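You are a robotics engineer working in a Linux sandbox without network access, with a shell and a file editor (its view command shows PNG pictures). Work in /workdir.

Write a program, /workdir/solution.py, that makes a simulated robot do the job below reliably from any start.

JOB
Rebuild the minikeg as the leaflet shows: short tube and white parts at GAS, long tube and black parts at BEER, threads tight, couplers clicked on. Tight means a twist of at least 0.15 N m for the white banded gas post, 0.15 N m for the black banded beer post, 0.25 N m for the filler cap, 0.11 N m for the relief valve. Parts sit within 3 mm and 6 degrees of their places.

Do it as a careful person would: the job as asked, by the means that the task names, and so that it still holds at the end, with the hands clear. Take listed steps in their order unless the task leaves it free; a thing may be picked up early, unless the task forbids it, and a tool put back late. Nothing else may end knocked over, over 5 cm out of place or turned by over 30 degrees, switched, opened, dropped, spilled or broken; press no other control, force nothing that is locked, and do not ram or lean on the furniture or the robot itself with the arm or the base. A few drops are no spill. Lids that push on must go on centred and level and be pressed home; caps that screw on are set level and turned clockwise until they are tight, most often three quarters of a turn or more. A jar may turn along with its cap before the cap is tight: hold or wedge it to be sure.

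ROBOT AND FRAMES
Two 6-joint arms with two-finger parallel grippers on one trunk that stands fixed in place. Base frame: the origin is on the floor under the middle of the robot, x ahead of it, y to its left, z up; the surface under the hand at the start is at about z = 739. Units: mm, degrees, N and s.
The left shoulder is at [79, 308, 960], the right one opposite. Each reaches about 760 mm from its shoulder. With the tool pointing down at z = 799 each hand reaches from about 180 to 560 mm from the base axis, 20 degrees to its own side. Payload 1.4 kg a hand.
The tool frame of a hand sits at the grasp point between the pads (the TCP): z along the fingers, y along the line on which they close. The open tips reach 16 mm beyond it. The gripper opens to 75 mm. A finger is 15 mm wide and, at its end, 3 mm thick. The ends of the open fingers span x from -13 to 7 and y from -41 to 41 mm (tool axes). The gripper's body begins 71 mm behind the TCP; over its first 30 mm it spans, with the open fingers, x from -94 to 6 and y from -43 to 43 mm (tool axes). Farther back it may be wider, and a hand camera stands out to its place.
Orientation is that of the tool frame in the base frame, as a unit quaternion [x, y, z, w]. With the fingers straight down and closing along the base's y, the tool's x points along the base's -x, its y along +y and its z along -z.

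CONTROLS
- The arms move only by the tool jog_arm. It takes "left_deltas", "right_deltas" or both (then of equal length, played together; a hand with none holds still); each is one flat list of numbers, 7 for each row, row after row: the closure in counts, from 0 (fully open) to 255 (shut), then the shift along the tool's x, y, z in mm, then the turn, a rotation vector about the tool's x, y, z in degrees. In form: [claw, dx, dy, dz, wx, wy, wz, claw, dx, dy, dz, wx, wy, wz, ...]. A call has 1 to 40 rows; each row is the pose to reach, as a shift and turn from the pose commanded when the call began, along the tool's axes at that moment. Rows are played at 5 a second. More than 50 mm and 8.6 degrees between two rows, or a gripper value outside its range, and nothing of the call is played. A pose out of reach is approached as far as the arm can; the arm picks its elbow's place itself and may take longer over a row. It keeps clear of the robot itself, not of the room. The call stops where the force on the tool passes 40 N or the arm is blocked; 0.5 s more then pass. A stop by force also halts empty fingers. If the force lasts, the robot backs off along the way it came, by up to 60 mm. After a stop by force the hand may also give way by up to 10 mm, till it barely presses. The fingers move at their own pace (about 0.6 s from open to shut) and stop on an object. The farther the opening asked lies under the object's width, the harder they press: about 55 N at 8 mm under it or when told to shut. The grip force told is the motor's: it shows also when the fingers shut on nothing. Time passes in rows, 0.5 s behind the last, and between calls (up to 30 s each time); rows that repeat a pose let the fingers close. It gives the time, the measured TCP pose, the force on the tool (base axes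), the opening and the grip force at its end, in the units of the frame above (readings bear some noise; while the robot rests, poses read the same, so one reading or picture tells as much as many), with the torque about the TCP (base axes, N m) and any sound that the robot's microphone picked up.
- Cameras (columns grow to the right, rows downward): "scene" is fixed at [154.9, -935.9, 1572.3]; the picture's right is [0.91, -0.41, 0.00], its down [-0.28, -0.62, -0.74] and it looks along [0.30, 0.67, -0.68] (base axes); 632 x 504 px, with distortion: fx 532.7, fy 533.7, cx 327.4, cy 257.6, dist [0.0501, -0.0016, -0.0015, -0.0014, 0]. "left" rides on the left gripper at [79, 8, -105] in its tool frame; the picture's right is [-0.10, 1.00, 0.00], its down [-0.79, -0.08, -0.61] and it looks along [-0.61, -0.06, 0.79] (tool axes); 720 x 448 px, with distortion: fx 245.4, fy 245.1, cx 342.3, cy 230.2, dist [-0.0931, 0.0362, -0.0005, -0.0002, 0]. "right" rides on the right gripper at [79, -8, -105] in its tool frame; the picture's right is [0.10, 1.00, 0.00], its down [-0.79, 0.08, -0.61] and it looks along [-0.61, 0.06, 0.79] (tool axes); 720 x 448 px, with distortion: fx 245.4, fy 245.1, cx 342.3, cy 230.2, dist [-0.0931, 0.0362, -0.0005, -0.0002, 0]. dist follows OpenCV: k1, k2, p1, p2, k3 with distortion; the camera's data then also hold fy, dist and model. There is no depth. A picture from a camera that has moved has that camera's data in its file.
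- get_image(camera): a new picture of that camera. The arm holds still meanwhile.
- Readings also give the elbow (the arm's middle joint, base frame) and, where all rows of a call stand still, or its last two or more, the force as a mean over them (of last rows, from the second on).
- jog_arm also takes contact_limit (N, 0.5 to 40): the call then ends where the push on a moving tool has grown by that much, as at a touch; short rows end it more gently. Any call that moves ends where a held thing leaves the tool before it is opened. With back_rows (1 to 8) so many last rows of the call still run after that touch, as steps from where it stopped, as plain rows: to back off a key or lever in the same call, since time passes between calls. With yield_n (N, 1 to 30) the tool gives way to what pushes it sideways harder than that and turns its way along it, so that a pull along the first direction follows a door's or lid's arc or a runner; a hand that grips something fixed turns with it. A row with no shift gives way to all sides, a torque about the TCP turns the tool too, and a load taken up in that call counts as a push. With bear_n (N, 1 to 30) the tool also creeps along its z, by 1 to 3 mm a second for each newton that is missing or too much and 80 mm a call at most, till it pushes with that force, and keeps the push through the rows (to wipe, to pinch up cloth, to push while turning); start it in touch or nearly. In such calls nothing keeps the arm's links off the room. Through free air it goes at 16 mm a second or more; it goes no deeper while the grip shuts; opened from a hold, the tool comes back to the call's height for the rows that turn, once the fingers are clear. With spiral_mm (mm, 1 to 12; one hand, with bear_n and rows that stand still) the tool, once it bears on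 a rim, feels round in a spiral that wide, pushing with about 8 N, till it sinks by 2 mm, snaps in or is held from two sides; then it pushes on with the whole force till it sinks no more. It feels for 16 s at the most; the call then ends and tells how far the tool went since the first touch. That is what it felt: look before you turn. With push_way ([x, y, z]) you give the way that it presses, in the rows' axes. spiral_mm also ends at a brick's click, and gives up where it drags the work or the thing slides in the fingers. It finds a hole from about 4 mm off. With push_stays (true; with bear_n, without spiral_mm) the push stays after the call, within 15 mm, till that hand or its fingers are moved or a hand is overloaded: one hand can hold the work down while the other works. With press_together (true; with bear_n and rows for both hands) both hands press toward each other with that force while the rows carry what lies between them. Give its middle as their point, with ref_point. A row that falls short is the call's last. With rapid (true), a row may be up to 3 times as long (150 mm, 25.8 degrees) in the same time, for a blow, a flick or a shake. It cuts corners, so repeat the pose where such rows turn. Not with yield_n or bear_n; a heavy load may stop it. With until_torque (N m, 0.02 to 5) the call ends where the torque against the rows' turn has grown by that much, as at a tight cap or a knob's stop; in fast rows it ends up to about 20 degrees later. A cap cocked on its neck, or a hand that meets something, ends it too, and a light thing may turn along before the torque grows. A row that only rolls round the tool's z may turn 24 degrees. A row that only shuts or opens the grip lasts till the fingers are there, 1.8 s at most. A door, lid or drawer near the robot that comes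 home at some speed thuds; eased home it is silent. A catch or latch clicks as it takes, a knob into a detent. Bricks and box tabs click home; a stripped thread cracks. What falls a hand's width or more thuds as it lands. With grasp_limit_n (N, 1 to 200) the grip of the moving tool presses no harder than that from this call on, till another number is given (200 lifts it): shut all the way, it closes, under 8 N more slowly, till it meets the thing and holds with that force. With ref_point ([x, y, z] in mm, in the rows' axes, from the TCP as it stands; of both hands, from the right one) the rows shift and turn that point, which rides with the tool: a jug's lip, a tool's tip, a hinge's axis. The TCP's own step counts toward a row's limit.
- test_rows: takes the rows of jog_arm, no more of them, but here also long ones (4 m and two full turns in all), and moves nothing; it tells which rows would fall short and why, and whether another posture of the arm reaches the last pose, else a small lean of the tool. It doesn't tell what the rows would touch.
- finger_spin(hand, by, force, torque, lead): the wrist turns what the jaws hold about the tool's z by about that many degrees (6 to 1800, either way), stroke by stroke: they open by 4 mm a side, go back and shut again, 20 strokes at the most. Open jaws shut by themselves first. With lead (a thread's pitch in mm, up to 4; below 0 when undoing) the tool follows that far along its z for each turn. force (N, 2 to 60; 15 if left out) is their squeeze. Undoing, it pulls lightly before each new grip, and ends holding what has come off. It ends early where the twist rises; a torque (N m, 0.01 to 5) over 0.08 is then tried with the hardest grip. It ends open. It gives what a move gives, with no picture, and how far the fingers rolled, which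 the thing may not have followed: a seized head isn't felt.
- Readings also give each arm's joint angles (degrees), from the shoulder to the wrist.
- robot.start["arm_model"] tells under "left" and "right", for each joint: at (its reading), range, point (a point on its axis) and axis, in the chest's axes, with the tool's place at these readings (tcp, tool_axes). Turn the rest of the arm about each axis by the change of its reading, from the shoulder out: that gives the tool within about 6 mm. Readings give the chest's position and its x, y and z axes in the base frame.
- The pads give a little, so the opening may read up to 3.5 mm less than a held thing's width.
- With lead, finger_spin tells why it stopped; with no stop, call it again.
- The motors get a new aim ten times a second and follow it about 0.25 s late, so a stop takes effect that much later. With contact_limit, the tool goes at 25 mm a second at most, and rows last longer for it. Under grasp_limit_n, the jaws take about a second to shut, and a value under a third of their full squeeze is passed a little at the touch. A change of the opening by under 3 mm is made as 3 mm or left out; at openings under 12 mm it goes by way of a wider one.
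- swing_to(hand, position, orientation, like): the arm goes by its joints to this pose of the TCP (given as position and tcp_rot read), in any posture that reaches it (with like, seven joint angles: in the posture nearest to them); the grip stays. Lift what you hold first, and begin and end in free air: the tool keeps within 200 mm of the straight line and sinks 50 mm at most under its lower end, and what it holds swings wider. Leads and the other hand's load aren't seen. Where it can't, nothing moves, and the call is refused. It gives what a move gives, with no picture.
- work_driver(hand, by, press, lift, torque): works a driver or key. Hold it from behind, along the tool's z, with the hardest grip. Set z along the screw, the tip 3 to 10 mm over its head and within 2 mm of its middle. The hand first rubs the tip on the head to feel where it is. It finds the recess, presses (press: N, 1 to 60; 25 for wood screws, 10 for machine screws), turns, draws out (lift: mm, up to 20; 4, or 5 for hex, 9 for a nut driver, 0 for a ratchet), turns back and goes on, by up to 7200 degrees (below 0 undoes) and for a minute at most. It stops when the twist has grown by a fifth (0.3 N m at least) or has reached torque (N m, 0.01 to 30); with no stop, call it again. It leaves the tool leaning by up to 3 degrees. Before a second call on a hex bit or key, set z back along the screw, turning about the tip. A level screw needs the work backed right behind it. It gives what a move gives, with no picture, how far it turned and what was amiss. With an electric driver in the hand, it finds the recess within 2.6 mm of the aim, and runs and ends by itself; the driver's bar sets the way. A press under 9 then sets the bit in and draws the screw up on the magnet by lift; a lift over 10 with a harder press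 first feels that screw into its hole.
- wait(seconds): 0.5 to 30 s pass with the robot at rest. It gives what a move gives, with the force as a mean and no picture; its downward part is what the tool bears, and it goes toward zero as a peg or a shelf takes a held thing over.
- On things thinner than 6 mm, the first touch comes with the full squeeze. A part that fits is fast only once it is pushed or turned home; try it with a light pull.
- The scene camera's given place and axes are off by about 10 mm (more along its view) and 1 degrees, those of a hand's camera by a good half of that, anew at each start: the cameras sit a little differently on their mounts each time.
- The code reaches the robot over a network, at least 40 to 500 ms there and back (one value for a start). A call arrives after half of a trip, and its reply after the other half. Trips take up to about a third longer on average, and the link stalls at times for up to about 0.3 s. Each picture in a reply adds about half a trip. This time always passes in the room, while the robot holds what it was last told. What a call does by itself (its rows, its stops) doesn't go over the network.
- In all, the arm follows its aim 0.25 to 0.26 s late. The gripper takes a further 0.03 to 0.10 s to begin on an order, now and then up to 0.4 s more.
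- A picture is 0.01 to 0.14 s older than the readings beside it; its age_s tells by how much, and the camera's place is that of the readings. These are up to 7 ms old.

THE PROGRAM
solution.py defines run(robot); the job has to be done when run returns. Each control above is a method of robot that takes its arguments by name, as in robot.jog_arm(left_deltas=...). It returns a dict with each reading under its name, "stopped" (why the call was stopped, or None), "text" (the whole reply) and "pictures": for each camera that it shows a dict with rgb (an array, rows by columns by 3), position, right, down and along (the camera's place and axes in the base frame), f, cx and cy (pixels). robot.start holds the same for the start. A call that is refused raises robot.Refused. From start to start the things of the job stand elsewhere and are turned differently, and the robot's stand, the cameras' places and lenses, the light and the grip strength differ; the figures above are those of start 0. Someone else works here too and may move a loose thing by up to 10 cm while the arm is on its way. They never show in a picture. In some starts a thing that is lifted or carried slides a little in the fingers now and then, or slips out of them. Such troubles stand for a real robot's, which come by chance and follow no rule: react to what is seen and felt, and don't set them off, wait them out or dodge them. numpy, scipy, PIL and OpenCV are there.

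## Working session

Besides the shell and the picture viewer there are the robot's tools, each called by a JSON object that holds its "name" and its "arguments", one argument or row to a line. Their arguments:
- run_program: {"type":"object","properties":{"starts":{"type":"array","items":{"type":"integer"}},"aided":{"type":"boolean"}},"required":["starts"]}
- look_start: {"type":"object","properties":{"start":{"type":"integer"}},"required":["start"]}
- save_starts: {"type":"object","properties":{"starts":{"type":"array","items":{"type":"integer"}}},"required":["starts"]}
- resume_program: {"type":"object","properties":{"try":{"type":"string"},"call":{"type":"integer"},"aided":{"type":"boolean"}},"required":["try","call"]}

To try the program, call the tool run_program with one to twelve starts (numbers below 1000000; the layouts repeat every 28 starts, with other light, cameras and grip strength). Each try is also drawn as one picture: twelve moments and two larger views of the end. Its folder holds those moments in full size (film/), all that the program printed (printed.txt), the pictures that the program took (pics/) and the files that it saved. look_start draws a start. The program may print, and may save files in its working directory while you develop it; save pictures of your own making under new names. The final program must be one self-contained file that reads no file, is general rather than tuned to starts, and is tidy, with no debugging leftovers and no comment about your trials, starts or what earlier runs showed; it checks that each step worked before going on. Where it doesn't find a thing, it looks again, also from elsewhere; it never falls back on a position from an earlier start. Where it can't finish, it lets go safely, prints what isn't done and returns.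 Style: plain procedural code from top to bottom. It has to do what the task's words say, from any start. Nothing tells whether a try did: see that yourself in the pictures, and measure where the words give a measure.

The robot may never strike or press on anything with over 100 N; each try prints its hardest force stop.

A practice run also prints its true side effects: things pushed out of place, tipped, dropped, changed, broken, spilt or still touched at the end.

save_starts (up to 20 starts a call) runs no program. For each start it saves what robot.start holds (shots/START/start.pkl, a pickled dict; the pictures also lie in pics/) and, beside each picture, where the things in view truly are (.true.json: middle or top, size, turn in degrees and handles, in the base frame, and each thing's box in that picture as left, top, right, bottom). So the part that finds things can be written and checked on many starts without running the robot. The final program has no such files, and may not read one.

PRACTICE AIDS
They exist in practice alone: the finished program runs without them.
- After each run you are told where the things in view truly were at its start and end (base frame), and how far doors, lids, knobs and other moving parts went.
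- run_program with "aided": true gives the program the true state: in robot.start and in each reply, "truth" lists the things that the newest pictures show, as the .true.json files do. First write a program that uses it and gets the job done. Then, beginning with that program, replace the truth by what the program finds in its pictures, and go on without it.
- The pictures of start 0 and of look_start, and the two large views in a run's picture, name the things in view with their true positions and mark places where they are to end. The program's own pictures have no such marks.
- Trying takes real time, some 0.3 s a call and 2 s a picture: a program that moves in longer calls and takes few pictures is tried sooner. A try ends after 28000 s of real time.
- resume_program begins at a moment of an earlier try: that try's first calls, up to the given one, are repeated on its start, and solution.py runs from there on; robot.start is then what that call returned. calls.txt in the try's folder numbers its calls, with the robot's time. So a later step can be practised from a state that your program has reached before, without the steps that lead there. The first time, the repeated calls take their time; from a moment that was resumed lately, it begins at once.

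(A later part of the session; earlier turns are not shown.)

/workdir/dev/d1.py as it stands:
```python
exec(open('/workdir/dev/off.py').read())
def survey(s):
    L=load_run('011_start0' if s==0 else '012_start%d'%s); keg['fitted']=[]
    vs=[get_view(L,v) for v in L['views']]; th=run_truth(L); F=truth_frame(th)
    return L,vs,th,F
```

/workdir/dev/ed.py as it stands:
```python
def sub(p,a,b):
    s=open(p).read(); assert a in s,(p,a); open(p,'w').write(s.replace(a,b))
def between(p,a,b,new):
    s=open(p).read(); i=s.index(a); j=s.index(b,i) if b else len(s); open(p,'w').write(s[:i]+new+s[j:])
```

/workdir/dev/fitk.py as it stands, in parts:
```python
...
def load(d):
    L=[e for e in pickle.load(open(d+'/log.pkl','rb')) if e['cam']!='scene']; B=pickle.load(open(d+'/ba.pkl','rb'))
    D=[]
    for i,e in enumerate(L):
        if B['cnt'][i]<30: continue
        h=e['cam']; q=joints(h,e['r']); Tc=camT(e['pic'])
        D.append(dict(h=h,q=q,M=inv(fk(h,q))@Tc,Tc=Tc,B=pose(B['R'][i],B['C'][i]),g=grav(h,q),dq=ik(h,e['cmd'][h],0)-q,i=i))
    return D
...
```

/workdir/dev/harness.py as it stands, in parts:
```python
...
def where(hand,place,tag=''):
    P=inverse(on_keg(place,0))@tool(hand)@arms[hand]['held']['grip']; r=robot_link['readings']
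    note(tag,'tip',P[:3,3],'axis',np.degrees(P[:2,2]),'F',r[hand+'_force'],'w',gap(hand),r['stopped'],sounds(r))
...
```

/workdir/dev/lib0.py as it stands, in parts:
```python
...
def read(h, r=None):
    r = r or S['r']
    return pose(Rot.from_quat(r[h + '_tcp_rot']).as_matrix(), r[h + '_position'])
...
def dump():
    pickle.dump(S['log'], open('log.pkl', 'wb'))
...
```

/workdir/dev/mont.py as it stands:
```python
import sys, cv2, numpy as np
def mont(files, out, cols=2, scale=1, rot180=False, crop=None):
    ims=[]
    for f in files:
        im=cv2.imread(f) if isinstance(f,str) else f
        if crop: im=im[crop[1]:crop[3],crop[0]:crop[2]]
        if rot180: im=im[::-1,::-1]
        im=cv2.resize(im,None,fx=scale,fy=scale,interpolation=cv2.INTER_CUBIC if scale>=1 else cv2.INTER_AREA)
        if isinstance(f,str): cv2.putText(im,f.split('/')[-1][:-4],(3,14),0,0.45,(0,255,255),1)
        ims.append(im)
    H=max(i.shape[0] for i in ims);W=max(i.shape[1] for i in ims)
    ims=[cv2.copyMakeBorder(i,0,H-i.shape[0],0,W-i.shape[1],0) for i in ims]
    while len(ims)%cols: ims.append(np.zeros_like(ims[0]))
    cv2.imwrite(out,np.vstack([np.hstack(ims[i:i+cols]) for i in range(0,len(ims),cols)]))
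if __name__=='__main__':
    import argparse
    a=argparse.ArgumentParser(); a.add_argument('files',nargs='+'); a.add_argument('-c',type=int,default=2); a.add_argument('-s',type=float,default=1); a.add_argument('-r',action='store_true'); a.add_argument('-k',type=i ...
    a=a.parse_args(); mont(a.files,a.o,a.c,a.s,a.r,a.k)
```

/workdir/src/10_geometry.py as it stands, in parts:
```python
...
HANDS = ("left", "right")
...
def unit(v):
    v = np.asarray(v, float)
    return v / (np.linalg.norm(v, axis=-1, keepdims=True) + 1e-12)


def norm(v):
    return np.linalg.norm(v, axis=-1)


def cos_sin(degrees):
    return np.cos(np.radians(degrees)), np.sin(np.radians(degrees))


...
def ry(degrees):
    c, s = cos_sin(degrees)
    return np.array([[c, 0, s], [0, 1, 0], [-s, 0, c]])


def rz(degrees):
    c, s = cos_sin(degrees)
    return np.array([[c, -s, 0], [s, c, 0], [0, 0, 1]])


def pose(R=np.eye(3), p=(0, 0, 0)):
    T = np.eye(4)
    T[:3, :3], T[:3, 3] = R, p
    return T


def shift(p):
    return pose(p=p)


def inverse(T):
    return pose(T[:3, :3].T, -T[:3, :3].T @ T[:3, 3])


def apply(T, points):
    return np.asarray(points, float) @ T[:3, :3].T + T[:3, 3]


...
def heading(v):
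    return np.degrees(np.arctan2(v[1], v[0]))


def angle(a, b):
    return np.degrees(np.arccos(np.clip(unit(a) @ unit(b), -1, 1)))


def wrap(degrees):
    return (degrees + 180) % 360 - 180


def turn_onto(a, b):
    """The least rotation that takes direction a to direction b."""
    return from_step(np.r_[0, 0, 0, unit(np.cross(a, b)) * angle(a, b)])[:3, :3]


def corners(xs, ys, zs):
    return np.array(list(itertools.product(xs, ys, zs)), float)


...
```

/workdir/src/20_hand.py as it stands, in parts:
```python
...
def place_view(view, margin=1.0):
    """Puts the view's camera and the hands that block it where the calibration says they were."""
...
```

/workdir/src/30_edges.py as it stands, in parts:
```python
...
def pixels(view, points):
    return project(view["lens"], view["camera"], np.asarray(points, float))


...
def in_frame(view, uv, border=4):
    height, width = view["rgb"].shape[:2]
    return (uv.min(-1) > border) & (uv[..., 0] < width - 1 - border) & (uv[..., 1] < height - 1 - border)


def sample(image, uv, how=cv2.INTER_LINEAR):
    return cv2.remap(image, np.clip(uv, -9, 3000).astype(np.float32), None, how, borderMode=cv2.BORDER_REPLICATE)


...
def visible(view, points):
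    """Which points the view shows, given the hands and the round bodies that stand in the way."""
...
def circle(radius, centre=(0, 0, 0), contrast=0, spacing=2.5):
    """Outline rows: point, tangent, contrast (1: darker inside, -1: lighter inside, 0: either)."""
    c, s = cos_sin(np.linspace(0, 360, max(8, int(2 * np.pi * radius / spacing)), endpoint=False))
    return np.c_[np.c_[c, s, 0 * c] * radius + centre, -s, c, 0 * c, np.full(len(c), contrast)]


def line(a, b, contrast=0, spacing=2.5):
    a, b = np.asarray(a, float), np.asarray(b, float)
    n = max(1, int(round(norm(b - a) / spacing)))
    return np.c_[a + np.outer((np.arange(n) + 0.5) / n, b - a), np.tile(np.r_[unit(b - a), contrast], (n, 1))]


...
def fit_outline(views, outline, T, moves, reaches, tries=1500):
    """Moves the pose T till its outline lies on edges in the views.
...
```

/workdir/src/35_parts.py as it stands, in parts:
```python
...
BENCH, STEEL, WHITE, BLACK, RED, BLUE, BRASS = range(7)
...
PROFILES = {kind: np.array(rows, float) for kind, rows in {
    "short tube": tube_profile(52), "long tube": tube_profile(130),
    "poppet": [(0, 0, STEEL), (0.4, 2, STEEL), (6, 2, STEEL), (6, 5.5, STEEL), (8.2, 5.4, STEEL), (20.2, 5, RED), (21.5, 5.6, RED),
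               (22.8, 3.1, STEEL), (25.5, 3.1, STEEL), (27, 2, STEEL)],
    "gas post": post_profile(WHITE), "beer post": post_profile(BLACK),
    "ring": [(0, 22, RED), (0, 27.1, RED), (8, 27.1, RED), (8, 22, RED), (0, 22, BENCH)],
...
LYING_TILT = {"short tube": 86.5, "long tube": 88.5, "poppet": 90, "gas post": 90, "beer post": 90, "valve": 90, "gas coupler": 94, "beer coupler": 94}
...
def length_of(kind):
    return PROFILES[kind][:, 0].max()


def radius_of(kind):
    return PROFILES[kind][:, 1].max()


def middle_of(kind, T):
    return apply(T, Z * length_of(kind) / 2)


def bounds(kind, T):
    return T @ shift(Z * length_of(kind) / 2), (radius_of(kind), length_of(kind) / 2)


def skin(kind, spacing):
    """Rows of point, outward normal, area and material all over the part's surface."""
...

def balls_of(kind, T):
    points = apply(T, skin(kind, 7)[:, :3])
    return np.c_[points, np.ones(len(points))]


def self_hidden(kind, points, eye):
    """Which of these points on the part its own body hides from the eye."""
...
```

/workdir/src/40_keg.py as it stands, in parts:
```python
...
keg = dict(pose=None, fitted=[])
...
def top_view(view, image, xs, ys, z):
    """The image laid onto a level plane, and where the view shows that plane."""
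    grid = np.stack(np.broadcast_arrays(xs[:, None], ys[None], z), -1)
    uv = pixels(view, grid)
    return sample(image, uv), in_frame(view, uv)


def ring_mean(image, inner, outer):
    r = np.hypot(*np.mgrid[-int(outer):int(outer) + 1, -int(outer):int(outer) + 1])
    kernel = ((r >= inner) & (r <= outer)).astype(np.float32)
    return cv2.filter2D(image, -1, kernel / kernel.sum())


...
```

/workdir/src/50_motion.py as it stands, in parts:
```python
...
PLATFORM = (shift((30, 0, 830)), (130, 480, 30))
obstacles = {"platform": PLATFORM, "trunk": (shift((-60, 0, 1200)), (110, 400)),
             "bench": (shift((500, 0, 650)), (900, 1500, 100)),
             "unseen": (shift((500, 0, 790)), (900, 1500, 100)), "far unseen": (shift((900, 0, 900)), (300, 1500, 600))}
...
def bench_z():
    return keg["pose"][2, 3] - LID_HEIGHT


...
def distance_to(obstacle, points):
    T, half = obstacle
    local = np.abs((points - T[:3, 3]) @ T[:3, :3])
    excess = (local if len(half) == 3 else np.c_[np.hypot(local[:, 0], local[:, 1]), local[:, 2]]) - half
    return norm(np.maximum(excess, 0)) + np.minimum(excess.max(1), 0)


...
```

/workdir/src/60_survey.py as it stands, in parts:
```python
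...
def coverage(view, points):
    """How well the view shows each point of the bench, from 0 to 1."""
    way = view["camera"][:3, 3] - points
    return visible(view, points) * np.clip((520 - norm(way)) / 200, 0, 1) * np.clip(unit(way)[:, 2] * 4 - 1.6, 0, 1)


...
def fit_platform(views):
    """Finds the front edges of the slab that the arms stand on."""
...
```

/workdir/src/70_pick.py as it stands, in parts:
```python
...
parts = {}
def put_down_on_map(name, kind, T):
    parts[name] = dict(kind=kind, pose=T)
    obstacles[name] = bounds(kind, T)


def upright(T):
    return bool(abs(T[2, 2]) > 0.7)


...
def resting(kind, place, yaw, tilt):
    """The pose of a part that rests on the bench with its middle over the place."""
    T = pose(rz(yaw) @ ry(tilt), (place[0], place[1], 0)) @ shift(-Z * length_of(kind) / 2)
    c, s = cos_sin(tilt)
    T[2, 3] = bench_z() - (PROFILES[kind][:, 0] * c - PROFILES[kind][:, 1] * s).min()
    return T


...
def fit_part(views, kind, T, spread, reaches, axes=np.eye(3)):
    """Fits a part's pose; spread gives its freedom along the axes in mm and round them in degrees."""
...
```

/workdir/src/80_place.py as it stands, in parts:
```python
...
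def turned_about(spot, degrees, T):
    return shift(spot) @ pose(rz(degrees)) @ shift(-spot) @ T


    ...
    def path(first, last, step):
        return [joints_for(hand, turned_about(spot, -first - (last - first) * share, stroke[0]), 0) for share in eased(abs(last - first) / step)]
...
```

```bash
cd /workdir && cat > src/65_find.py <<'E'

# ---------------------------------------------------------------- telling things from the bench

# How the materials look: lightness against the bench, redness and blueness against the keg's grey lid, and the spread of each.
LOOKS = {STEEL: [(0.16, 0.04, -0.06, 0.25, 0.05, 0.06), (-0.2, 0.21, -0.27, 0.3, 0.08, 0.13), (0.5, -0.02, 0.04, 0.35, 0.05, 0.07)],
         WHITE: [(0.5, 0.0, -0.01, 0.25, 0.03, 0.04), (0.15, 0.07, -0.09, 0.25, 0.05, 0.07)],
         BLACK: [(-0.9, 0.14, -0.14, 0.4, 0.07, 0.12), (-0.7, 0.02, 0.01, 0.4, 0.04, 0.06)],
         RED: [(-0.33, 0.61, -0.2, 0.25, 0.17, 0.16), (-0.7, 0.78, -0.29, 0.4, 0.18, 0.2)],
         BLUE: [(-0.38, -0.23, 0.47, 0.3, 0.12, 0.13), (-0.32, 0.03, 0.15, 0.3, 0.1, 0.15)],
         BRASS: [(-0.64, 0.35, -1.0, 0.3, 0.1, 0.4), (-0.16, 0.23, -0.65, 0.35, 0.08, 0.3)]}
CELL = 2.0
MAP_XS, MAP_YS = np.arange(110, 860, CELL), np.arange(-760, 620, CELL)
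# Half sizes of the things that stay on the bench.
RACK, BLOCK, LEAFLET = np.array([30, 60, 18.0]), np.array([25, 70, 9.0]), np.array([150, 210, 1.0])
LEAFLET_SLOPE, RACK_HOLE, RACK_FLOOR = 60.0, 32.0, 6.0
tints = {}


def shades(rgb):
    """Lightness, redness and blueness."""
    return np.log(rgb + 8) @ np.array([[1 / 3, 1, 0], [1 / 3, -1, -1], [1 / 3, 0, 1]], np.float32)


def learn_tints(hand, views):
    """Notes how this hand's camera renders the keg's lid and the bench."""
    lid = apply(keg["pose"], np.vstack([circle(74, spacing=10), circle(8, -20 * Y)])[:, :3])
    bench = corners(range(250, 600, 20), range(-400, 400, 20), [bench_z()])
    tints[hand] = [np.median(np.vstack([shades(sample(view["rgb"], pixels(view, points[None])))[0, visible(view, points)]
                                        for view in views if view["name"] == hand]), axis=0) for points in (lid, bench)]


def backdrop(image, shade):
    """How the bare surface of about this shade would look at each pixel."""
    small = image[2::4, 2::4]
    for width, loose in ((25, 0.4), (10, 0.2), (5, 0.12), (3, 0.1)):
        weight = 1e-6 + np.exp(-0.5 * (((small - shade) / [loose, 0.04, 0.06]) ** 2).sum(2, keepdims=True))
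        sums = cv2.GaussianBlur(np.dstack([small * weight, weight]), (0, 0), width)
        shade = (sums[..., :3] + 0.02 * shade) / (sums[..., 3:] + 0.02)
    return cv2.resize(shade.astype(np.float32), image.shape[1::-1])


def bell(image, row):
    row = np.array(row, np.float32)
    return np.exp(-0.5 * np.minimum((image - row[:3]) ** 2 @ row[3:] ** -2, 60)) / row[3:].prod()


def judge_colours(view):
    """Adds to the view the log odds of each material at each pixel, and in the bench's place the chance that it isn't bench."""
    grey, wood = tints[view["name"]]
    image = shades(cv2.GaussianBlur(view["rgb"], (0, 0), 0.6))
    rest = image - backdrop(image, wood)
    bench = 0.8 * bell(rest, (0, 0, 0, 0.06, 0.016, 0.022)) + 0.2 * bell(rest, (-0.25, 0.02, -0.02, 0.22, 0.025, 0.045))
    own = np.dstack([rest[..., 0], image[..., 1:] - grey[1:]])
    each = np.dstack([sum(bell(own, row) for row in rows) / len(rows) for rows in LOOKS.values()])
    other = 0.5 * each.mean(2) + 3
    view["odds"] = np.dstack([other / (bench + other), np.log(0.15 + each / (bench + other)[..., None])]).astype(np.float16)


def strangeness(view):
    return view["odds"][..., BENCH].astype(np.float32)


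def layer(views, z, image_of, measure):
    """The mean over the views of what measure makes of their images, laid onto a level plane; and how well each cell is seen."""
    coarse = corners(MAP_XS[3::7], MAP_YS[3::7], [z])
    total, weights = 0, 0
    for view in views:
        weight = cv2.erode(coverage(view, coarse).reshape(len(MAP_XS[3::7]), -1).astype(np.float32), np.ones((2, 2)))
        weight = cv2.resize(weight, (len(MAP_YS), len(MAP_XS)))[..., None]
        total, weights = total + weight * np.dstack(measure(top_view(view, image_of(view), MAP_XS, MAP_YS, z)[0])), weights + weight
    return total / (weights + 0.3)


def edge_ways(flat):
    """The strength of edges, split by their doubled direction."""
    flat = cv2.GaussianBlur(flat * np.float32([1, 3, 2]), (0, 0), 1)
    gx, gy = np.gradient(flat, axis=(0, 1))
    total = (gx ** 2 + gy ** 2).sum(2) + 0.04 ** 2
    return [(gx ** 2 - gy ** 2).sum(2) / total, 2 * (gx * gy).sum(2) / total]


def search_pattern(maps, points, weights_at, yaws):
    """The likeliest places and turns on the bench for weighted points to lie on the maps."""
    guesses, reach = [], int(norm(points).max() / CELL) + 2
    for yaw in yaws:
        kernel = np.zeros((2 * reach + 1, 2 * reach + 1, maps.shape[2]), np.float32)
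        np.add.at(kernel, tuple(np.rint(rz(yaw) @ points.T / CELL)[:2].astype(int) + reach), weights_at(yaw))
        total = sum(cv2.filter2D(maps[..., k], -1, kernel[..., k], borderType=cv2.BORDER_CONSTANT) for k in range(maps.shape[2]))
        i, j = np.unravel_index(total.argmax(), total.shape)
        guesses.append((total[i, j], yaw, MAP_XS[i], MAP_YS[j]))
    return [pose(rz(yaw), (x, y, bench_z())) for _, yaw, x, y in sorted(guesses)[-4:]]


def fit_box(views, guesses, half):
    """Fits a box that stands on the bench near one of the guesses, and lets it block the views from then on."""
    def outline(eye):
        return np.vstack([line(a, b, 0, half[1] / 12) for a, b in itertools.combinations(corners(*zip(-half, half)), 2)
                          if (a == b).sum() == 2 and (eye * np.sign(a) > half - 1e-3)[a == b].any()])

    def fit(views, T, spread, reaches):
        return fit_outline(views, outline, T, np.diag(spread) @ np.kron(np.eye(2), T[:3, :3]), reaches)
    fits = []
    for T in guesses:
        best = best_views(views, apply(T, corners(*zip(-half, half))), 5)
        T = fit(best, T, [5, 5, 1, 0, 0, 3], (12, 5))["pose"]
        fits.append((np.mean([fit([view], T, [2, 2, 1, 0.3, 0.3, 0.5], (4, 2))["match"] for view in best] + [0]), T))
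    match, T = max(fits, key=lambda entry: entry[0])
    note("box", half, match)
    block_views(views, T, half)
    return T


def block_views(views, T, half):
    for view in views:
        view["hulls"] = view["hulls"] + [(T, np.c_[np.r_[np.eye(3), -np.eye(3)], -np.r_[half, half]], 1.0)]


def best_views(views, points, count):
    worth = np.array([coverage(view, points).mean() * 300 / norm(view["camera"][:3, 3] - points.mean(0)) for view in views])
    return [views[k] for k in np.argsort(-worth)[:count] if worth[k] > 0.2 * worth.max()]


def find_furniture(views):
    """Puts the leaflet, the parts block and the tube rack on the map."""
    block_views(views, *obstacles["platform"])
    points = corners(np.arange(-29, 30, 2), np.arange(-259, 260, 2), [0])
    weights = np.where((points[:, :1] > 0) & (np.abs(points[:, 1:2]) < LEAFLET[1]), 1.0, -1.0)
    feet = search_pattern(layer(views, bench_z() + 3, strangeness, lambda flat: [flat - 0.5]), points, lambda yaw: weights, range(-45, 46, 2))
    T = fit_box(views, [foot @ pose(ry(-LEAFLET_SLOPE), 2 * Z) @ shift(X * LEAFLET[0]) for foot in feet], LEAFLET)
    obstacles["leaflet"] = (T @ shift(-85 * Z), LEAFLET + [3, 5, 87])
    block_views(views, *obstacles["leaflet"])
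    for name, half in (("block", BLOCK), ("rack", RACK)):
        ends = corners((-1, 1), (-1, 1), [0])[[0, 1, 3, 2, 0]] * half
        rows = np.vstack([line(a, b, 0, norm(b - a) / 60) for a, b in zip(ends, ends[1:])])
        edges = layer(views, bench_z() + 2 * half[2], lambda view: shades(view["rgb"]), edge_ways)
        feet = search_pattern(edges, rows[:, :3], lambda yaw: -np.c_[cos_sin(2 * (heading(rows[:, 3:].T) + yaw))], range(-90, 90, 4))
        obstacles[name] = (fit_box(views, [foot @ shift(Z * half[2]) for foot in feet], half), half + 1)


# ---------------------------------------------------------------- finding the parts

def stances(kind):
    """The ways in which a part can rest: its tilt, and the height over the bench that it rests at."""
    ways = [] if kind == "valve" else [(0, RACK_FLOOR if kind == "long tube" else 0)]
    return ways + [(LYING_TILT[kind], 0)] if kind in LYING_TILT else ways


def likely_places(views, kinds):
    """Kind, tilt and middle for whatever stands out from the bench about as a part would."""
    marks, places = {}, []
    for kind in kinds:
        for tilt, lift in stances(kind):
            height = radius_of(kind) if tilt else lift + length_of(kind)
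            marks.setdefault(min((10, 24, 52, 136), key=lambda z: abs(z - height)), []).append((kind, tilt, lift))
    for z, entries in marks.items():
        shapes = [(22 * (kind == "ring"), max(radius_of(kind), 13 * (tilt > 0 and radius_of(kind) > 8))) for kind, tilt, _ in entries]

        def spots(flat):
            maps = {(inner, outer): cv2.dilate(ring_mean(flat, inner / CELL, outer / CELL) - 0.8 * ring_mean(flat, (outer + 3) / CELL, (outer + 20) / CELL),
                                               np.ones((3, 3))) for inner, outer in set(shapes)}
            return [maps[shape] for shape in shapes]
        maps = layer(views, bench_z() + z, strangeness, spots)
        for k, (kind, tilt, lift) in enumerate(entries):
            total = cv2.GaussianBlur(maps[..., k], (0, 0), 1)
            peaks = np.argwhere((total == cv2.dilate(total, np.ones((9, 9)))) & (total > 0.25))
            for i, j in sorted(peaks, key=lambda peak: -total[tuple(peak)])[:30]:
                places.append((kind, tilt, middle_of(kind, resting(kind, (MAP_XS[i], MAP_YS[j]), 0, tilt)) + Z * lift))
    return places


def colour_scores(view, kind, poses, offsets):
    """How well the view's colours suit the part at each of these poses, shifted by each offset: log odds times square mm."""
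    rows, middle, eye = SKINS[kind], middle_of(kind, poses[0]), view["camera"][:3, 3]
    points = np.array([apply(T, rows[:, :3]) for T in poses])
    areas = np.array([np.maximum(rows[:, 3:6] @ T[:3, :3].T @ unit(eye - middle), 0) * ~self_hidden(kind, rows[:, :3], apply(inverse(T), eye)) for T in poses])
    which, index = np.nonzero(areas)
    areas = areas[which, index] * rows[index, 6] * visible(view, points[which, index])
    uv = np.rint(pixels(view, points[which, index])[:, None] + pixels(view, middle + offsets) - pixels(view, middle)).astype(int)
    uv = np.clip(uv, 0, np.array(view["rgb"].shape[1::-1]) - 1)
    return ((which == np.arange(len(poses))[:, None]) * areas) @ view["odds"][uv[..., 1], uv[..., 0], rows[index, 7:].astype(int)]


def match_colours(views, kind, tilt, middle):
    """The pose about the middle at which the part suits the views' colours best, and its score."""
    poses = [pose(rz(yaw) @ ry(tilt), middle) @ shift(-Z * length_of(kind) / 2) for yaw in (range(0, 360, 15) if tilt else [0])]
    steps = np.linspace(-1, 1, 7) * (min(length_of(kind) / 5, 12) if tilt else 5)
    offsets = corners(steps, steps, [0])
    slack = np.maximum(norm(offsets[:, None] - offsets) - 3, 0) ** 2 * 2 * radius_of(kind)
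    total = sum((colour_scores(view, kind, poses, offsets)[:, None] - slack).max(2) for view in views) / (len(views) + 0.5)
    i, j = np.unravel_index(total.argmax(), total.shape)
    return total[i, j], shift(offsets[j]) @ poses[i]
E
python3 - <<'E'
import sys; sys.path.insert(0,'/workdir/dev')
from ed import *
sub('/workdir/src/35_parts.py','def balls_of(kind, T):','SKINS = {kind: skin(kind, 1.5 + radius_of(kind) / 6) for kind in PROFILES}\n\n\ndef balls_of(kind, T):')
E
cat > dev/d6.py <<'E'
exec(open('/workdir/dev/d1.py').read())
def note(*a): print('   ',*[('%.2f'%x) if isinstance(x,float) else x for x in a])
def prep(s):
    L,vs,th,F=survey(s); vs=[v for v in vs[3:] if v['name']!='scene']
    obstacles['platform']=PLATFORM
    for h in HANDS: learn_tints(h,vs)
    for v in vs: judge_colours(place_view(v,3))
    return L,vs,th,F
if sys.argv[0].endswith('d6.py'):
  for s in eval(sys.argv[1]):
    t=time.time(); L,vs,th,F=prep(s); t1=time.time()
    fit_platform(vs); find_furniture(vs); o=[]
    for n,m in (('parts block','block'),('tube rack','rack'),('leaflet','leaflet')):
        for x in [x for x in th if n in x['name']][:1]:
            D=inverse(F@pose(rz(x['yaw']+90),x['centre']))@obstacles[m][0]; o+=[m,D[:3,3].round(),'%.0f'%wrap(heading(D[:3,1])-90)]
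    print(s,'%.0f %.0f'%(t1-t,time.time()-t1),*o,flush=True)
E
export OMP_NUM_THREADS=1; python3 dev/d6.py "range(0,7)" > tmp/o1 2>&1 & python3 dev/d6.py "range(7,13)" > tmp/o2 2>&1; wait; cat tmp/o1 tmp/o2
```

```text
    platform 0.35 1050 [-0.36  0.    1.04  0.    0.    0.01]
    box [150. 210.   1.] 0.44
    box [25. 70.  9.] 0.65
    box [30. 60. 18.] 0.66
0 3 7 block [-1.  2. -3.] 0 rack [-3.  3. -2.] 0 leaflet [ 56.  11. -41.] -0
    platform 0.45 625 [-1.75  0.    0.03  0.    0.    0.55]
    box [150. 210.   1.] 0.75
    box [25. 70.  9.] 0.65
    box [30. 60. 18.] 0.60
1 3 8 block [ 1.  1. -1.] -0 rack [ 0.  0. -1.] -0 leaflet [ 51.  -1. -42.] 0
    platform 0.46 669 [ 4.61  0.   -2.62  0.    0.   -0.99]
    box [150. 210.   1.] 0.76
    box [25. 70.  9.] 0.62
    box [30. 60. 18.] 0.59
2 3 8 block [ 1.  1. -1.] -1 rack [ 0. -0. -0.] -0 leaflet [ 51.  -1. -42.] -0
    platform 0.31 849 [ 5.17  0.   -6.87  0.    0.    0.26]
    box [150. 210.   1.] 0.67
    box [25. 70.  9.] 0.63
    box [30. 60. 18.] 0.63
3 3 8 block [-4.  1. -3.] 1 rack [-4.  1. -3.] 0 leaflet [ 53.   3. -41.] 0
    platform 0.45 1108 [-0.14  0.   -1.03  0.    0.    0.82]
    box [150. 210.   1.] 0.70
    box [25. 70.  9.] 0.55
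    box [30. 60. 18.] 0.61
4 3 7 block [-0.  1. -0.] 0 rack [-0.  1. -2.] 0 leaflet [ 52.  -1. -42.] 0
    platform 0.43 1051 [-2.96  0.   -4.3   0.    0.   -1.13]
    box [150. 210.   1.] 0.62
    box [25. 70.  9.] 0.65
    box [30. 60. 18.] 0.65
5 3 7 block [ 1.  0. -2.] 0 rack [ 1. -0. -1.] -0 leaflet [ 50.  -0. -43.] 0
    platform 0.40 916 [-8.38  0.   -1.95  0.    0.    0.19]
    box [150. 210.   1.] 0.77
    box [25. 70.  9.] 0.59
    box [30. 60. 18.] 0.60
6 3 7 block [ 3. -0. -2.] -1 rack [ 5. -1. -1.] -0 leaflet [ 51.  -3. -40.] 0
    platform 0.30 963 [10.71  0.   -4.35  0.    0.   -0.37]
    box [150. 210.   1.] 0.74
    box [25. 70.  9.] 0.63
    box [30. 60. 18.] 0.63
7 3 8 block [-1.  2. -2.] 0 rack [-1.  3. -1.] 0 leaflet [ 54.   3. -43.] 1
    platform 0.38 1129 [3.2  0.   0.4  0.   0.   1.29]
    box [150. 210.   1.] 0.74
    box [25. 70.  9.] 0.68
    box [30. 60. 18.] 0.61
8 3 8 block [-2.  1. -0.] 0 rack [-3.  3. -1.] 0 leaflet [ 54.   1. -41.] -0
    platform 0.42 745 [-6.19  0.   -1.76  0.    0.   -0.77]
    box [150. 210.   1.] 0.75
    box [25. 70.  9.] 0.68
    box [30. 60. 18.] 0.64
9 3 7 block [ 0. -1. -1.] -0 rack [ 1. -0. -3.] -1 leaflet [ 50.  -2. -42.] -0
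    platform 0.39 829 [ 3.2   0.   -4.07  0.    0.    0.5 ]
    box [150. 210.   1.] 0.77
    box [25. 70.  9.] 0.71
    box [30. 60. 18.] 0.65
10 3 7 block [ 0.  2. -2.] -1 rack [ 0.  1. -1.] 0 leaflet [ 50.  -2. -41.] -0
    platform 0.42 689 [-9.87  0.    4.32  0.    0.    1.38]
    box [150. 210.   1.] 0.76
    box [25. 70.  9.] 0.50
    box [30. 60. 18.] 0.50
11 3 7 block [ 7.  3. -1.] -0 rack [ 7. -2. -3.] -1 leaflet [ 52.   1. -42.] -0
    platform 0.43 1019 [-4.28  0.   -2.55  0.    0.   -1.11]
    box [150. 210.   1.] 0.73
    box [25. 70.  9.] 0.66
    box [30. 60. 18.] 0.58
12 3 7 block [ 2. -0. -3.] -0 rack [ 5. -1. -4.] -0 leaflet [ 54.  -3. -41.] -0
```

```bash
cd /workdir && cat > dev/d7.py <<'E'
exec(open('/workdir/dev/d6.py').read())
def note(*a): pass
for s in eval(sys.argv[1]):
    L,vs,th,F=prep(s); fit_platform(vs); find_furniture(vs); t=time.time()
    lab=pickle.load(open('tmp/lab%d.pkl'%s,'rb'))
    pl=likely_places(vs,list(PROFILES)); t1=time.time(); R=[]
    for kind,tilt,m in pl:
        bv=best_views(vs,m+corners((-12,12),(-12,12),[0]),4)
        if not bv: continue
        sc,T=match_colours(bv,kind,tilt,m)
        near=min(lab,key=lambda l:norm(middle_of(l[0],l[1])-middle_of(kind,T))); d=norm(middle_of(near[0],near[1])-middle_of(kind,T))
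        R.append((kind,tilt,sc,T,near[0],d,near[0]==kind and d<7 and angle(T[:3,2],near[1][:3,2])<25))
    print(s,len(pl),'%.0f %.0f'%(t1-t,time.time()-t1)); o=[]
    for k in PROFILES:
        g=sorted([r[2] for r in R if r[0]==k and r[6]])[::-1][:1+(k=='poppet')]
        rival=max([r for r in R if r[4]==k and r[5]<20 and not r[6]],key=lambda r:r[2],default=('',0,0))
        free=max([r for r in R if r[0]==k and r[5]>30],key=lambda r:r[2],default=('',0,0))
        o.append('%s %s(%s%.0f:%.0f|%.0f)'%(k[:6],'/'.join('%.0f'%x for x in g),rival[0][:6],rival[1],rival[2],free[2]))
    print('  ',' '.join(o),flush=True); pickle.dump(R,open('tmp/R%d.pkl'%s,'wb'))
E
export OMP_NUM_THREADS=1; python3 dev/d7.py "range(0,3)" > tmp/o1 2>&1 & python3 dev/d7.py "range(3,6)" > tmp/o2 2>&1; wait; cat tmp/o1 tmp/o2
```

```text
0 510 8 31
   short  (short 86:401|571) long t 346(0:0|1151) poppet 112/101(poppet90:22|201) gas po 1197(beer p90:821|1337) beer p 1039(gas po90:730|1203) ring 1472(poppet0:-91|-1054) cap 2736(gas co94:1711|2098) valve 549(poppet90:-176|-254) gas co (gas po90:1012|2033) beer c (short 86:120|1968)
1 506 8 33
   short  160(beer p0:-804|514) long t 414(0:0|974) poppet 168/91(poppet90:37|231) gas po 844(beer p90:440|1400) beer p 814(gas po90:634|1170) ring 841(short 86:60|-1176) cap 3382(gas po90:1237|2700) valve 668(poppet90:-128|108) gas co 2088(gas po90:896|2145) beer c 1701(short 86:-113|1624)
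2 510 8 34
   short  197(beer p0:-886|501) long t 99(0:0|889) poppet 159/151(poppet90:16|167) gas po 1044(beer p90:812|1338) beer p 827(gas po90:437|1179) ring 1762(poppet0:-46|-1299) cap 2041(gas co94:2004|2346) valve 603(poppet90:-168|-215) gas co 1593(gas po90:946|1884) beer c (beer p90:217|1642)
3 497 8 29
   short  248(gas po0:-589|269) long t 384(0:0|566) poppet 100/97(poppet90:-36|131) gas po 659(beer p90:413|865) beer p 646(gas po90:372|889) ring 1658(short 86:-431|-825) cap 3259(gas po90:1239|2190) valve 455(poppet90:-71|-141) gas co 2085(gas po90:914|1900) beer c (beer p90:88|1443)
4 499 8 32
   short  302(poppet0:77|406) long t 403(0:0|665) poppet 144/113(poppet90:-9|206) gas po 1144(beer p90:774|760) beer p 849(beer c94:834|531) ring 1689(poppet0:-110|-316) cap 2990(gas po90:1353|973) valve 579(poppet0:-161|108) gas co (gas po90:976|1782) beer c 1345(short 86:30|1524)
5 509 8 33
   short  100(gas po0:-624|584) long t 44(0:0|800) poppet 117/112(poppet90:-34|239) gas po 795(gas co94:565|1348) beer p 731(gas po90:597|1101) ring 1519(poppet90:-122|-1125) cap 2870(gas co94:2012|2669) valve 576(poppet90:-156|-200) gas co (gas po90:947|1782) beer c (short 86:-176|1567)
```

```bash
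cd /workdir && python3 - <<'E'
import sys; sys.path.insert(0,'/workdir/dev')
from ed import *
between('/workdir/src/65_find.py','def likely_places(',None,'''def likely_places(views, z, inner, outer):
    """The places at this height where a ring or disc of this size stands out from the bench."""
    def spots(flat):
        flat = cv2.morphologyEx(flat, cv2.MORPH_TOPHAT, np.ones((37, 37)))
        return [cv2.dilate(ring_mean(flat, inner / CELL, outer / CELL) - ring_mean(flat, (outer + 3) / CELL, (outer + 25) / CELL), np.ones((3, 3)))]
    total = cv2.GaussianBlur(layer(views, z, strangeness, spots), (0, 0), 1)
    peaks = np.argwhere((total == cv2.dilate(total, np.ones((11, 11)))) & (total > 0.3))
    return [(MAP_XS[i], MAP_YS[j], total[i,j]) for i, j in sorted(peaks, key=lambda peak: -total[tuple(peak)])[:25]]


def colour_scores(view, kind, poses, offsets):
    """How well the view's colours suit the part at each of these poses, shifted by each offset: log odds times square mm."""
    rows, middle, eye = SKINS[kind], middle_of(kind, poses[0]), view["camera"][:3, 3]
    points = np.array([apply(T, rows[:, :3]) for T in poses])
    areas = np.array([np.maximum(rows[:, 3:6] @ T[:3, :3].T @ unit(eye - middle), 0) for T in poses])
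    which, index = np.nonzero(areas)
    areas = areas[which, index] * rows[index, 6]
    uv = np.rint(pixels(view, points[which, index])[:, None] + pixels(view, middle + offsets) - pixels(view, middle)).astype(int)
    uv = np.clip(uv, 0, np.array(view["rgb"].shape[1::-1]) - 1)
    return ((which == np.arange(len(poses))[:, None]) * areas) @ view["odds"][uv[..., 1], uv[..., 0], rows[index, 7:].astype(int)]


def match_colours(views, kind, T):
    """The pose about T at which the part suits the views' colours best, and its score."""
    bulk = apply(T, np.average(SKINS[kind][:, :3], 0, SKINS[kind][:, 6]))
    poses = [T] if upright(T) else [turned_about(middle_of(kind, T), yaw, shift((middle_of(kind, T) - bulk) * [1, 1, 0]) @ T) for yaw in range(0, 360, 15)]
    steps = np.linspace(-1, 1, 7) * (5 if upright(T) else min(length_of(kind) / 4, 12))
    offsets = corners(steps, steps, [0])
    slack = np.maximum(norm(offsets[:, None] - offsets) - 3, 0) ** 2 * 2 * radius_of(kind)
    total = sum((colour_scores(view, kind, poses, offsets)[:, None] - slack).max(2) for view in views) / (len(views) + 0.5)
    i, j = np.unravel_index(total.argmax(), total.shape)
    return total[i, j], shift(offsets[j]) @ poses[i]


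def appraise(view, kind, T, spread=(2.5, 2.5, 0.1, 0.1, 0.1, 5), reaches=(6, 2)):
    """Fits the part to one view; adds the colours' score and the share of bare bench round it."""
    fit = fit_part([view], kind, T, spread, reaches)
    middle = middle_of(kind, fit["pose"])
    halo = circle(np.hypot(length_of(kind) / 2, radius_of(kind)) + 4)[:, :3] @ turn_onto(Z, view["camera"][:3, 3] - middle).T + middle
    return dict(fit, colour=colour_scores(view, kind, [fit["pose"]], np.zeros((1, 3))).item(),
                bare=1 - sample(strangeness(view), pixels(view, halo[None])).mean())


def sightings_of(views, kinds):
    marks, found = {}, []
    for kind in kinds:
        guesses = []
        for tilt, lift in stances(kind):
            height = radius_of(kind) if tilt else lift + length_of(kind)
            mark = (min((10, 24, 52, 136), key=lambda z: abs(z - height)), 22 * (kind == "ring"), min((6, 12, 27), key=lambda r: abs(r - radius_of(kind))))
            if mark not in marks:
                marks[mark] = likely_places(views, bench_z() + mark[0], *mark[1:])
            for place in marks[mark]:
                T = shift(Z * lift) @ resting(kind, place, 0, tilt)
                best = best_views(views, middle_of(kind, T) + corners((-20, 20), (-20, 20), (0, (tilt == 0) * length_of(kind) / 2)), 4, np.min)
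                if best:
                    guesses.append((*match_colours(best, kind, T), best, place[2]))
        for score, T, best, mk in sorted(guesses, key=lambda guess: -guess[0])[:12]:
            if score > 0:
                fits = [appraise(view, kind, T) for view in best]
                found.append(dict(kind=kind, pose=fits[0]["pose"], score=score, mk=mk, n=len(best), **{key: np.mean([fit[key] for fit in fits]) for key in ("match", "colour", "bare")}))
    return found
''')
sub('/workdir/src/65_find.py','''def best_views(views, points, count):
    worth = np.array([coverage(view, points).mean() * 300''','''def best_views(views, points, count, summary=np.mean):
    worth = np.array([summary(coverage(view, points)) * 300''')
sub('/workdir/src/60_survey.py','''    return visible(view, points) * np.clip((520 - norm(way)) / 200, 0, 1) * np.clip(unit(way)[:, 2] * 4 - 1.6, 0, 1)''','''    worth = np.clip((520 - norm(way)) / 200, 0, 1) * np.clip(unit(way)[:, 2] * 4 - 1.6, 0, 1) * in_frame(view, pixels(view, points))
    if worth.any():
        worth[worth > 0] *= visible(view, points[worth > 0])
    return worth''')
E
cat > dev/d7.py <<'E'
exec(open('/workdir/dev/d6.py').read())
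def note(*a): pass
for s in eval(sys.argv[1]):
    L,vs,th,F=prep(s); fit_platform(vs); find_furniture(vs); t=time.time()
    lab=pickle.load(open('tmp/lab%d.pkl'%s,'rb'))
    R=sightings_of(vs,list(PROFILES))
    for r in R:
        kind,T=r['kind'],r['pose']
        near=min(lab,key=lambda l:norm(middle_of(l[0],l[1])-middle_of(kind,T))-7*(l[0]==kind)); d=norm(middle_of(near[0],near[1])-middle_of(kind,T))
        r.update(near=near[0],d=d,ok=near[0]==kind and d<9 and angle(T[:3,2],near[1][:3,2])<25,s=s)
    miss=[k for k,T,_ in lab if not any(r['ok'] and r['kind']==k and norm(r['pose'][:3,3]-T[:3,3])<15 for r in R)]
    print(s,len(R),'%.0fs'%(time.time()-t),'missed',miss,flush=True); pickle.dump(R,open('tmp/R%d.pkl'%s,'wb'))
E
cat > dev/d8.py <<'E'
exec(open('/workdir/dev/off.py').read())
R=sum([pickle.load(open('tmp/R%d.pkl'%s,'rb')) for s in range(13)],[])
for r in R: r['f']=max(r['colour'],0)**.5*max(r['match']-.3,0)*r['bare']**2*r['mk']*10
fm=lambda r:'s%d f%.0f c%.0f/%.0f m%.2f b%.2f k%.2f n%d'%(r['s'],r['f'],r['colour'],r['score'],r['match'],r['bare'],r['mk'],r['n'])
for k in PROFILES:
    G=[r for r in R if r['kind']==k and r['ok']]; G=[r for r in G if not any(o['s']==r['s'] and o['f']>r['f'] and norm(o['pose'][:3,3]-r['pose'][:3,3])<15 for o in G)]
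    print(k,len(G),'median %.0f'%np.median([r['f'] for r in G]))
    print('   worst ',' | '.join(fm(r) for r in sorted(G,key=lambda r:r['f'])[:3]))
    for r in sorted([r for r in R if r['kind']==k and not r['ok'] and not (r['near']==k and r['d']<20)],key=lambda r:-r['f'])[:3]: print('   false ',fm(r),r['near'] if r['d']<30 else r['pose'][:2,3].round(),upright(r['pose']))
E
export OMP_NUM_THREADS=1; python3 dev/d7.py "range(0,7)" > tmp/o1 2>&1 & python3 dev/d7.py "range(7,13)" > tmp/o2 2>&1; wait; cat tmp/o1 tmp/o2; python3 dev/d8.py
```

```text
0 73 17s missed []
1 73 17s missed ['short tube', 'poppet']
2 72 17s missed []
3 76 18s missed ['poppet']
4 77 19s missed ['poppet']
5 82 20s missed ['short tube', 'long tube']
6 70 19s missed ['poppet']
7 80 19s missed ['short tube']
8 78 18s missed []
9 69 18s missed ['short tube', 'poppet']
10 62 17s missed ['poppet', 'poppet', 'beer post']
11 58 18s missed ['long tube', 'valve']
12 59 17s missed ['short tube', 'poppet', 'poppet']
short tube 8 median 45
   worst  s0 f11 c409/370 m0.60 b0.49 k0.77 n3 | s11 f16 c245/248 m0.54 b0.77 k0.69 n4 | s3 f32 c304/270 m0.55 b0.93 k0.84 n4
   false  s0 f31 c303/351 m0.57 b0.98 k0.69 n4 beer post False
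   false  s0 f31 c318/283 m0.57 b0.98 k0.68 n4 beer post False
   false  s9 f29 c397/379 m0.52 b1.00 k0.67 n4 gas post False
long tube 11 median 34
   worst  s2 f0 c-89/49 m0.64 b0.90 k0.82 n2 | s7 f9 c85/84 m0.51 b0.75 k0.83 n2 | s8 f21 c113/93 m0.61 b0.92 k0.76 n3
   false  s9 f3 c492/469 m0.38 b0.61 k0.43 n4 [ 670. -214.] False
   false  s2 f3 c221/176 m0.37 b0.71 k0.50 n2 gas coupler False
   false  s4 f3 c740/575 m0.35 b0.58 k0.55 n3 [364.  91.] False
poppet 17 median 25
   worst  s7 f2 c119/114 m0.59 b0.44 k0.41 n3 | s3 f20 c118/101 m0.56 b0.95 k0.76 n4 | s4 f22 c162/153 m0.57 b0.99 k0.64 n4
   false  s12 f12 c228/173 m0.47 b0.93 k0.53 n1 short tube False
   false  s8 f11 c236/239 m0.51 b0.74 k0.62 n4 gas post False
   false  s5 f10 c289/255 m0.45 b0.73 k0.71 n4 beer post False
gas post 13 median 51
   worst  s7 f21 c1238/1052 m0.50 b0.72 k0.59 n3 | s8 f30 c1133/929 m0.52 b0.78 k0.65 n3 | s3 f38 c903/651 m0.56 b0.86 k0.67 n1
   false  s0 f65 c864/735 m0.58 b0.99 k0.79 n4 beer post False
   false  s8 f62 c805/620 m0.60 b1.00 k0.72 n3 beer post False
   false  s6 f50 c903/744 m0.54 b1.00 k0.72 n3 beer post False
beer post 12 median 51
   worst  s4 f29 c1067/933 m0.59 b0.64 k0.75 n4 | s11 f44 c1115/1001 m0.49 b0.96 k0.75 n4 | s1 f46 c921/780 m0.51 b1.00 k0.75 n4
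   false  s10 f72 c990/855 m0.61 b1.00 k0.73 n4 gas post False
   false  s0 f61 c995/870 m0.56 b1.00 k0.74 n4 gas post False
   false  s11 f57 c840/742 m0.59 b0.99 k0.69 n4 gas post False
ring 13 median 149
   worst  s7 f76 c1224/590 m0.73 b0.98 k0.53 n2 | s9 f81 c407/714 m0.80 b0.99 k0.81 n4 | s10 f100 c1222/1184 m0.77 b0.91 k0.73 n3
cap 13 median 114
   worst  s7 f50 c3708/3413 m0.58 b0.72 k0.57 n4 | s3 f87 c3359/3141 m0.49 b0.97 k0.84 n4 | s2 f98 c2185/1971 m0.56 b1.00 k0.81 n3
   false  s4 f3 c1055/1359 m0.34 b0.71 k0.51 n2 cap True
   false  s1 f0 c3157/1910 m0.18 b0.22 k0.32 n1 [585. 617.] True
   false  s2 f0 c-9/84 m0.26 b0.80 k0.48 n1 gas coupler True
valve 12 median 47
   worst  s6 f18 c612/501 m0.43 b0.89 k0.70 n2 | s10 f26 c534/460 m0.58 b0.75 k0.68 n4 | s4 f35 c684/652 m0.57 b0.81 k0.74 n4
   false  s4 f0 c92/81 m0.34 b0.47 k0.46 n2 cap False
   false  s12 f0 c30/34 m0.32 b0.78 k0.47 n1 [ 593. -706.] False
   false  s0 f0 c11/40 m0.22 b0.75 k0.35 n1 [ 296. -754.] False
gas coupler 13 median 76
   worst  s2 f40 c2417/1521 m0.50 b0.87 k0.56 n1 | s4 f60 c2312/1483 m0.50 b1.00 k0.64 n2 | s8 f64 c2310/1858 m0.56 b0.85 k0.71 n4
   false  s2 f15 c845/737 m0.37 b1.00 k0.71 n2 gas post False
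   false  s9 f9 c496/584 m0.35 b1.00 k0.79 n4 gas post False
   false  s9 f8 c1736/1495 m0.35 b0.93 k0.46 n4 cap False
beer coupler 13 median 72
   worst  s7 f18 c1588/1192 m0.51 b0.63 k0.54 n4 | s1 f49 c2225/1911 m0.45 b0.99 k0.71 n4 | s3 f59 c2247/1985 m0.53 b0.92 k0.64 n4
   false  s4 f14 c1854/1313 m0.43 b0.76 k0.43 n1 [ 315. -622.] False
   false  s4 f9 c1841/1133 m0.38 b0.76 k0.46 n1 [ 221. -625.] False
   false  s0 f8 c50/330 m0.45 b1.00 k0.74 n4 beer post True
```

```bash
cd /workdir && python3 - <<'E'
import sys; sys.path.insert(0,'/workdir/dev')
from ed import *
between('/workdir/src/65_find.py','def appraise(',None,'''def twin_of(kind):
    return kind.replace("gas", "beer") if "gas" in kind else kind.replace("beer", "gas")


def appraise(view, kind, T):
    """Fits the part to one view; adds the colours' score, that of its twin, and the share of bare bench round it."""
    fit = fit_part([view], kind, T, (2.5, 2.5, 0.1, 0.1, 0.1, 5), (6, 2))
    middle = middle_of(kind, fit["pose"])
    halo = circle(np.hypot(length_of(kind) / 2, radius_of(kind)) + 4)[:, :3] @ turn_onto(Z, view["camera"][:3, 3] - middle).T + middle
    colour, twin = [colour_scores(view, each, [fit["pose"]], np.zeros((1, 3))).item() for each in (kind, twin_of(kind))]
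    return dict(fit, colour=colour, twin=twin, bare=1 - (sample(strangeness(view), pixels(view, halo[None])) * visible(view, halo)).mean())


def taken(kind, T):
    """Whether a part at T would be in the way of one that has been found already."""
    axis = apply(T, np.outer(np.linspace(0.1, 0.9, 9), Z * length_of(kind)))
    return any(distance_to(bounds(part["kind"], part["pose"]), axis).min() < 1 for part in parts.values() if "ring" not in (kind, part["kind"]))


def find_part(views, kind, places):
    """The pose at which a part of this kind is best seen, or None. Places keeps the likely places for each height and size."""
    guesses, found = [], [(0, None)]
    for tilt, lift in stances(kind):
        height = radius_of(kind) if tilt else lift + length_of(kind)
        mark = (min((10, 24, 52, 136), key=lambda z: abs(z - height)), 22 * (kind == "ring"), min((6, 12, 27), key=lambda r: abs(r - radius_of(kind))))
        if mark not in places:
            places[mark] = likely_places(views, bench_z() + mark[0], *mark[1:])
        for place in places[mark]:
            best = best_views(views, np.r_[place[:2], bench_z() + mark[0]] + corners((-1, 1), (-1, 1), [0]) * (mark[2] + 2), 4)
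            score, T = match_colours(best, kind, shift(Z * lift) @ resting(kind, place, 0, tilt)) if best else (0, None)
            if best and not taken(kind, T):
                guesses.append((score, T, best, place[2]))
    for score, T, best, salience in sorted(guesses, key=lambda guess: -guess[0] * guess[3])[:10]:
        fits = [appraise(view, kind, T) for view in best]
        match, colour, twin, bare = [np.mean([fit[key] for fit in fits]) for key in ("match", "colour", "twin", "bare")]
        merit = max(score, 20) ** 0.5 * (match - 0.35) * bare * salience * (colour >= twin)
        ALL.append(dict(kind=kind, pose=fits[0]["pose"], score=score, mk=salience, n=len(best), match=match, colour=colour, bare=bare, f=10*merit))
        found.append((merit, fits[0]["pose"]))
    return max(found, key=lambda entry: entry[0])[1]
''')
sub('/workdir/src/65_find.py','''def best_views(views, points, count, summary=np.mean):
    worth = np.array([summary(coverage(view, points)) * 300 / norm(view["camera"][:3, 3] - points.mean(0)) for view in views])''','''def best_views(views, points, count):
    shown = np.array([coverage(view, points) / norm(view["camera"][:3, 3] - points) for view in views])
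    worth = shown.mean(1) * (shown > 0).mean(1) ** 3''')
E
cat > dev/d7.py <<'E'
exec(open('/workdir/dev/d6.py').read())
def note(*a): pass
for s in eval(sys.argv[1]):
    L,vs,th,F=prep(s); fit_platform(vs); find_furniture(vs); t=time.time(); parts.clear()
    lab=pickle.load(open('tmp/lab%d.pkl'%s,'rb')); ALL=R=[]; places={}
    for name in ('cap','ring','gas coupler','beer coupler','gas post','beer post','valve','long tube','short tube','poppet','poppet2'):
        k=name.strip('2'); T=find_part(vs,k,places)
        if T is not None: put_down_on_map(name,k,T)
    for r in R:
        kind,T=r['kind'],r['pose']
        near=min(lab,key=lambda l:norm(middle_of(l[0],l[1])-middle_of(kind,T))-7*(l[0]==kind)); d=norm(middle_of(near[0],near[1])-middle_of(kind,T))
        r.update(near=near[0],d=d,ok=near[0]==kind and d<9 and angle(T[:3,2],near[1][:3,2])<25,s=s)
    miss=[(k,middle_of(k,T).round(),len(best_views(vs,middle_of(k,T)[None],9)),max([p[2] for m in places for p in places[m] if norm(p[:2]-middle_of(k,T)[:2])<12],default=0)) for k,T,_ in lab if not any(r['kind']==k and norm(r['pose'][:3,3]-T[:3,3])<10 and angle(T[:3,2],r['pose'][:3,2])<25 for r in parts.values())]
    print(s,len(R),'%.0fs'%(time.time()-t),'missed',miss,flush=True); pickle.dump(R,open('tmp/R%d.pkl'%s,'wb'))
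E
sed -i "/^for r in R: r\['f'\]/d" dev/d8.py
export OMP_NUM_THREADS=1; python3 dev/d7.py "range(0,7)" > tmp/o1 2>&1 & python3 dev/d7.py "range(7,13)" > tmp/o2 2>&1; wait; cat tmp/o1 tmp/o2; python3 dev/d8.py | head -30
```

```text
0 110 21s missed [('short tube', array([614., 172., 747.]), 7, np.float32(0.558891))]
1 109 20s missed [('poppet', array([244.,  36., 745.]), 7, np.float32(0.79518473))]
2 104 21s missed []
3 107 20s missed []
4 108 22s missed [('poppet', array([542.,  65., 757.]), 7, np.float32(0.7563968))]
5 105 22s missed []
6 109 22s missed []
7 108 24s missed [('short tube', array([572., 121., 764.]), 4, np.float32(0.83198285))]
8 106 20s missed []
9 109 21s missed []
10 106 21s missed [('poppet', array([159., -69., 757.]), 4, 0), ('beer post', array([ 153., -128.,  755.]), 3, 0)]
11 103 20s missed [('long tube', array([712.,  87., 820.]), 4, np.float32(0.619296)), ('valve', array([551., 134., 758.]), 5, np.float32(0.55755514))]
12 108 21s missed []
short tube 12 median 35
   worst  s11 f9 c71/235 m0.46 b0.76 k0.69 n4 | s3 f26 c304/270 m0.55 b0.94 k0.84 n4 | s0 f28 c414/357 m0.56 b0.91 k0.77 n4
   false  s7 f27 c707/566 m0.61 b0.94 k0.45 n2 [ 346. -198.] False
   false  s10 f15 c347/314 m0.64 b0.77 k0.37 n3 [341. 127.] False
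   false  s0 f11 c383/342 m0.52 b1.00 k0.36 n4 [ 552. -372.] False
long tube 12 median 28
   worst  s5 f11 c-154/49 m0.66 b0.89 k0.55 n4 | s2 f16 c-87/49 m0.64 b0.95 k0.82 n2 | s7 f17 c116/119 m0.55 b0.97 k0.83 n4
   false  s4 f10 c579/483 m0.47 b0.89 k0.43 n2 [ 646. -240.] True
   false  s12 f8 c408/315 m0.51 b0.70 k0.43 n1 [ 711. -547.] True
   false  s7 f1 c-324/-198 m0.41 b0.90 k0.40 n1 [ 326. -761.] False
poppet 29 median 18
   worst  s7 f5 c170/141 m0.53 b0.62 k0.41 n4 | s7 f5 c170/141 m0.53 b0.62 k0.41 n4 | s10 f12 c49/40 m0.61 b1.00 k0.70 n4
   false  s4 f15 c133/262 m0.58 b0.94 k0.44 n3 [233.  72.] False
   false  s4 f15 c133/262 m0.58 b0.94 k0.44 n3 [233.  72.] False
   false  s10 f12 c157/160 m0.59 b0.96 k0.42 n4 [372.  39.] False
gas post 13 median 35
   worst  s3 f19 c845/644 m0.48 b0.89 k0.67 n2 | s7 f21 c1245/1005 m0.51 b0.77 k0.53 n4 | s8 f30 c1007/873 m0.53 b0.84 k0.65 n4
   false  s7 f16 c571/692 m0.44 b0.98 k0.68 n4 beer post False
   false  s10 f11 c1360/1210 m0.46 b0.80 k0.35 n4 [ 567. -297.] True
   false  s10 f5 c1363/1170 m0.43 b0.43 k0.43 n2 [768. 402.] False
beer post 12 median 38
   worst  s5 f25 c791/702 m0.48 b0.99 k0.73 n4 | s9 f31 c1104/928 m0.49 b1.00 k0.73 n4 | s11 f32 c1119/1001 m0.49 b0.96 k0.75 n4
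   false  s10 f1 c-161/-159 m0.48 b0.49 k0.33 n4 [774. 270.] False
   false  s11 f1 c-924/-778 m0.39 b0.92 k0.48 n4 valve False
   false  s12 f0 c-326/-206 m0.38 b0.82 k0.38 n4 [500. 155.] False
ring 13 median 126
   worst  s7 f56 c1697/666 m0.78 b0.97 k0.53 n1 | s1 f92 c912/961 m0.73 b0.99 k0.80 n4 | s10 f96 c1222/1184 m0.77 b0.91 k0.73 n3
   false  s10 f1 c-1388/-968 m0.46 b0.52 k0.34 n3 [761. 281.] True
   false  s10 f1 c-1359/-1025 m0.37 b0.61 k0.81 n4 cap True
   false  s3 f0 c-2037/-1587 m0.41 b0.51 k0.34 n2 [761. 467.] True
```

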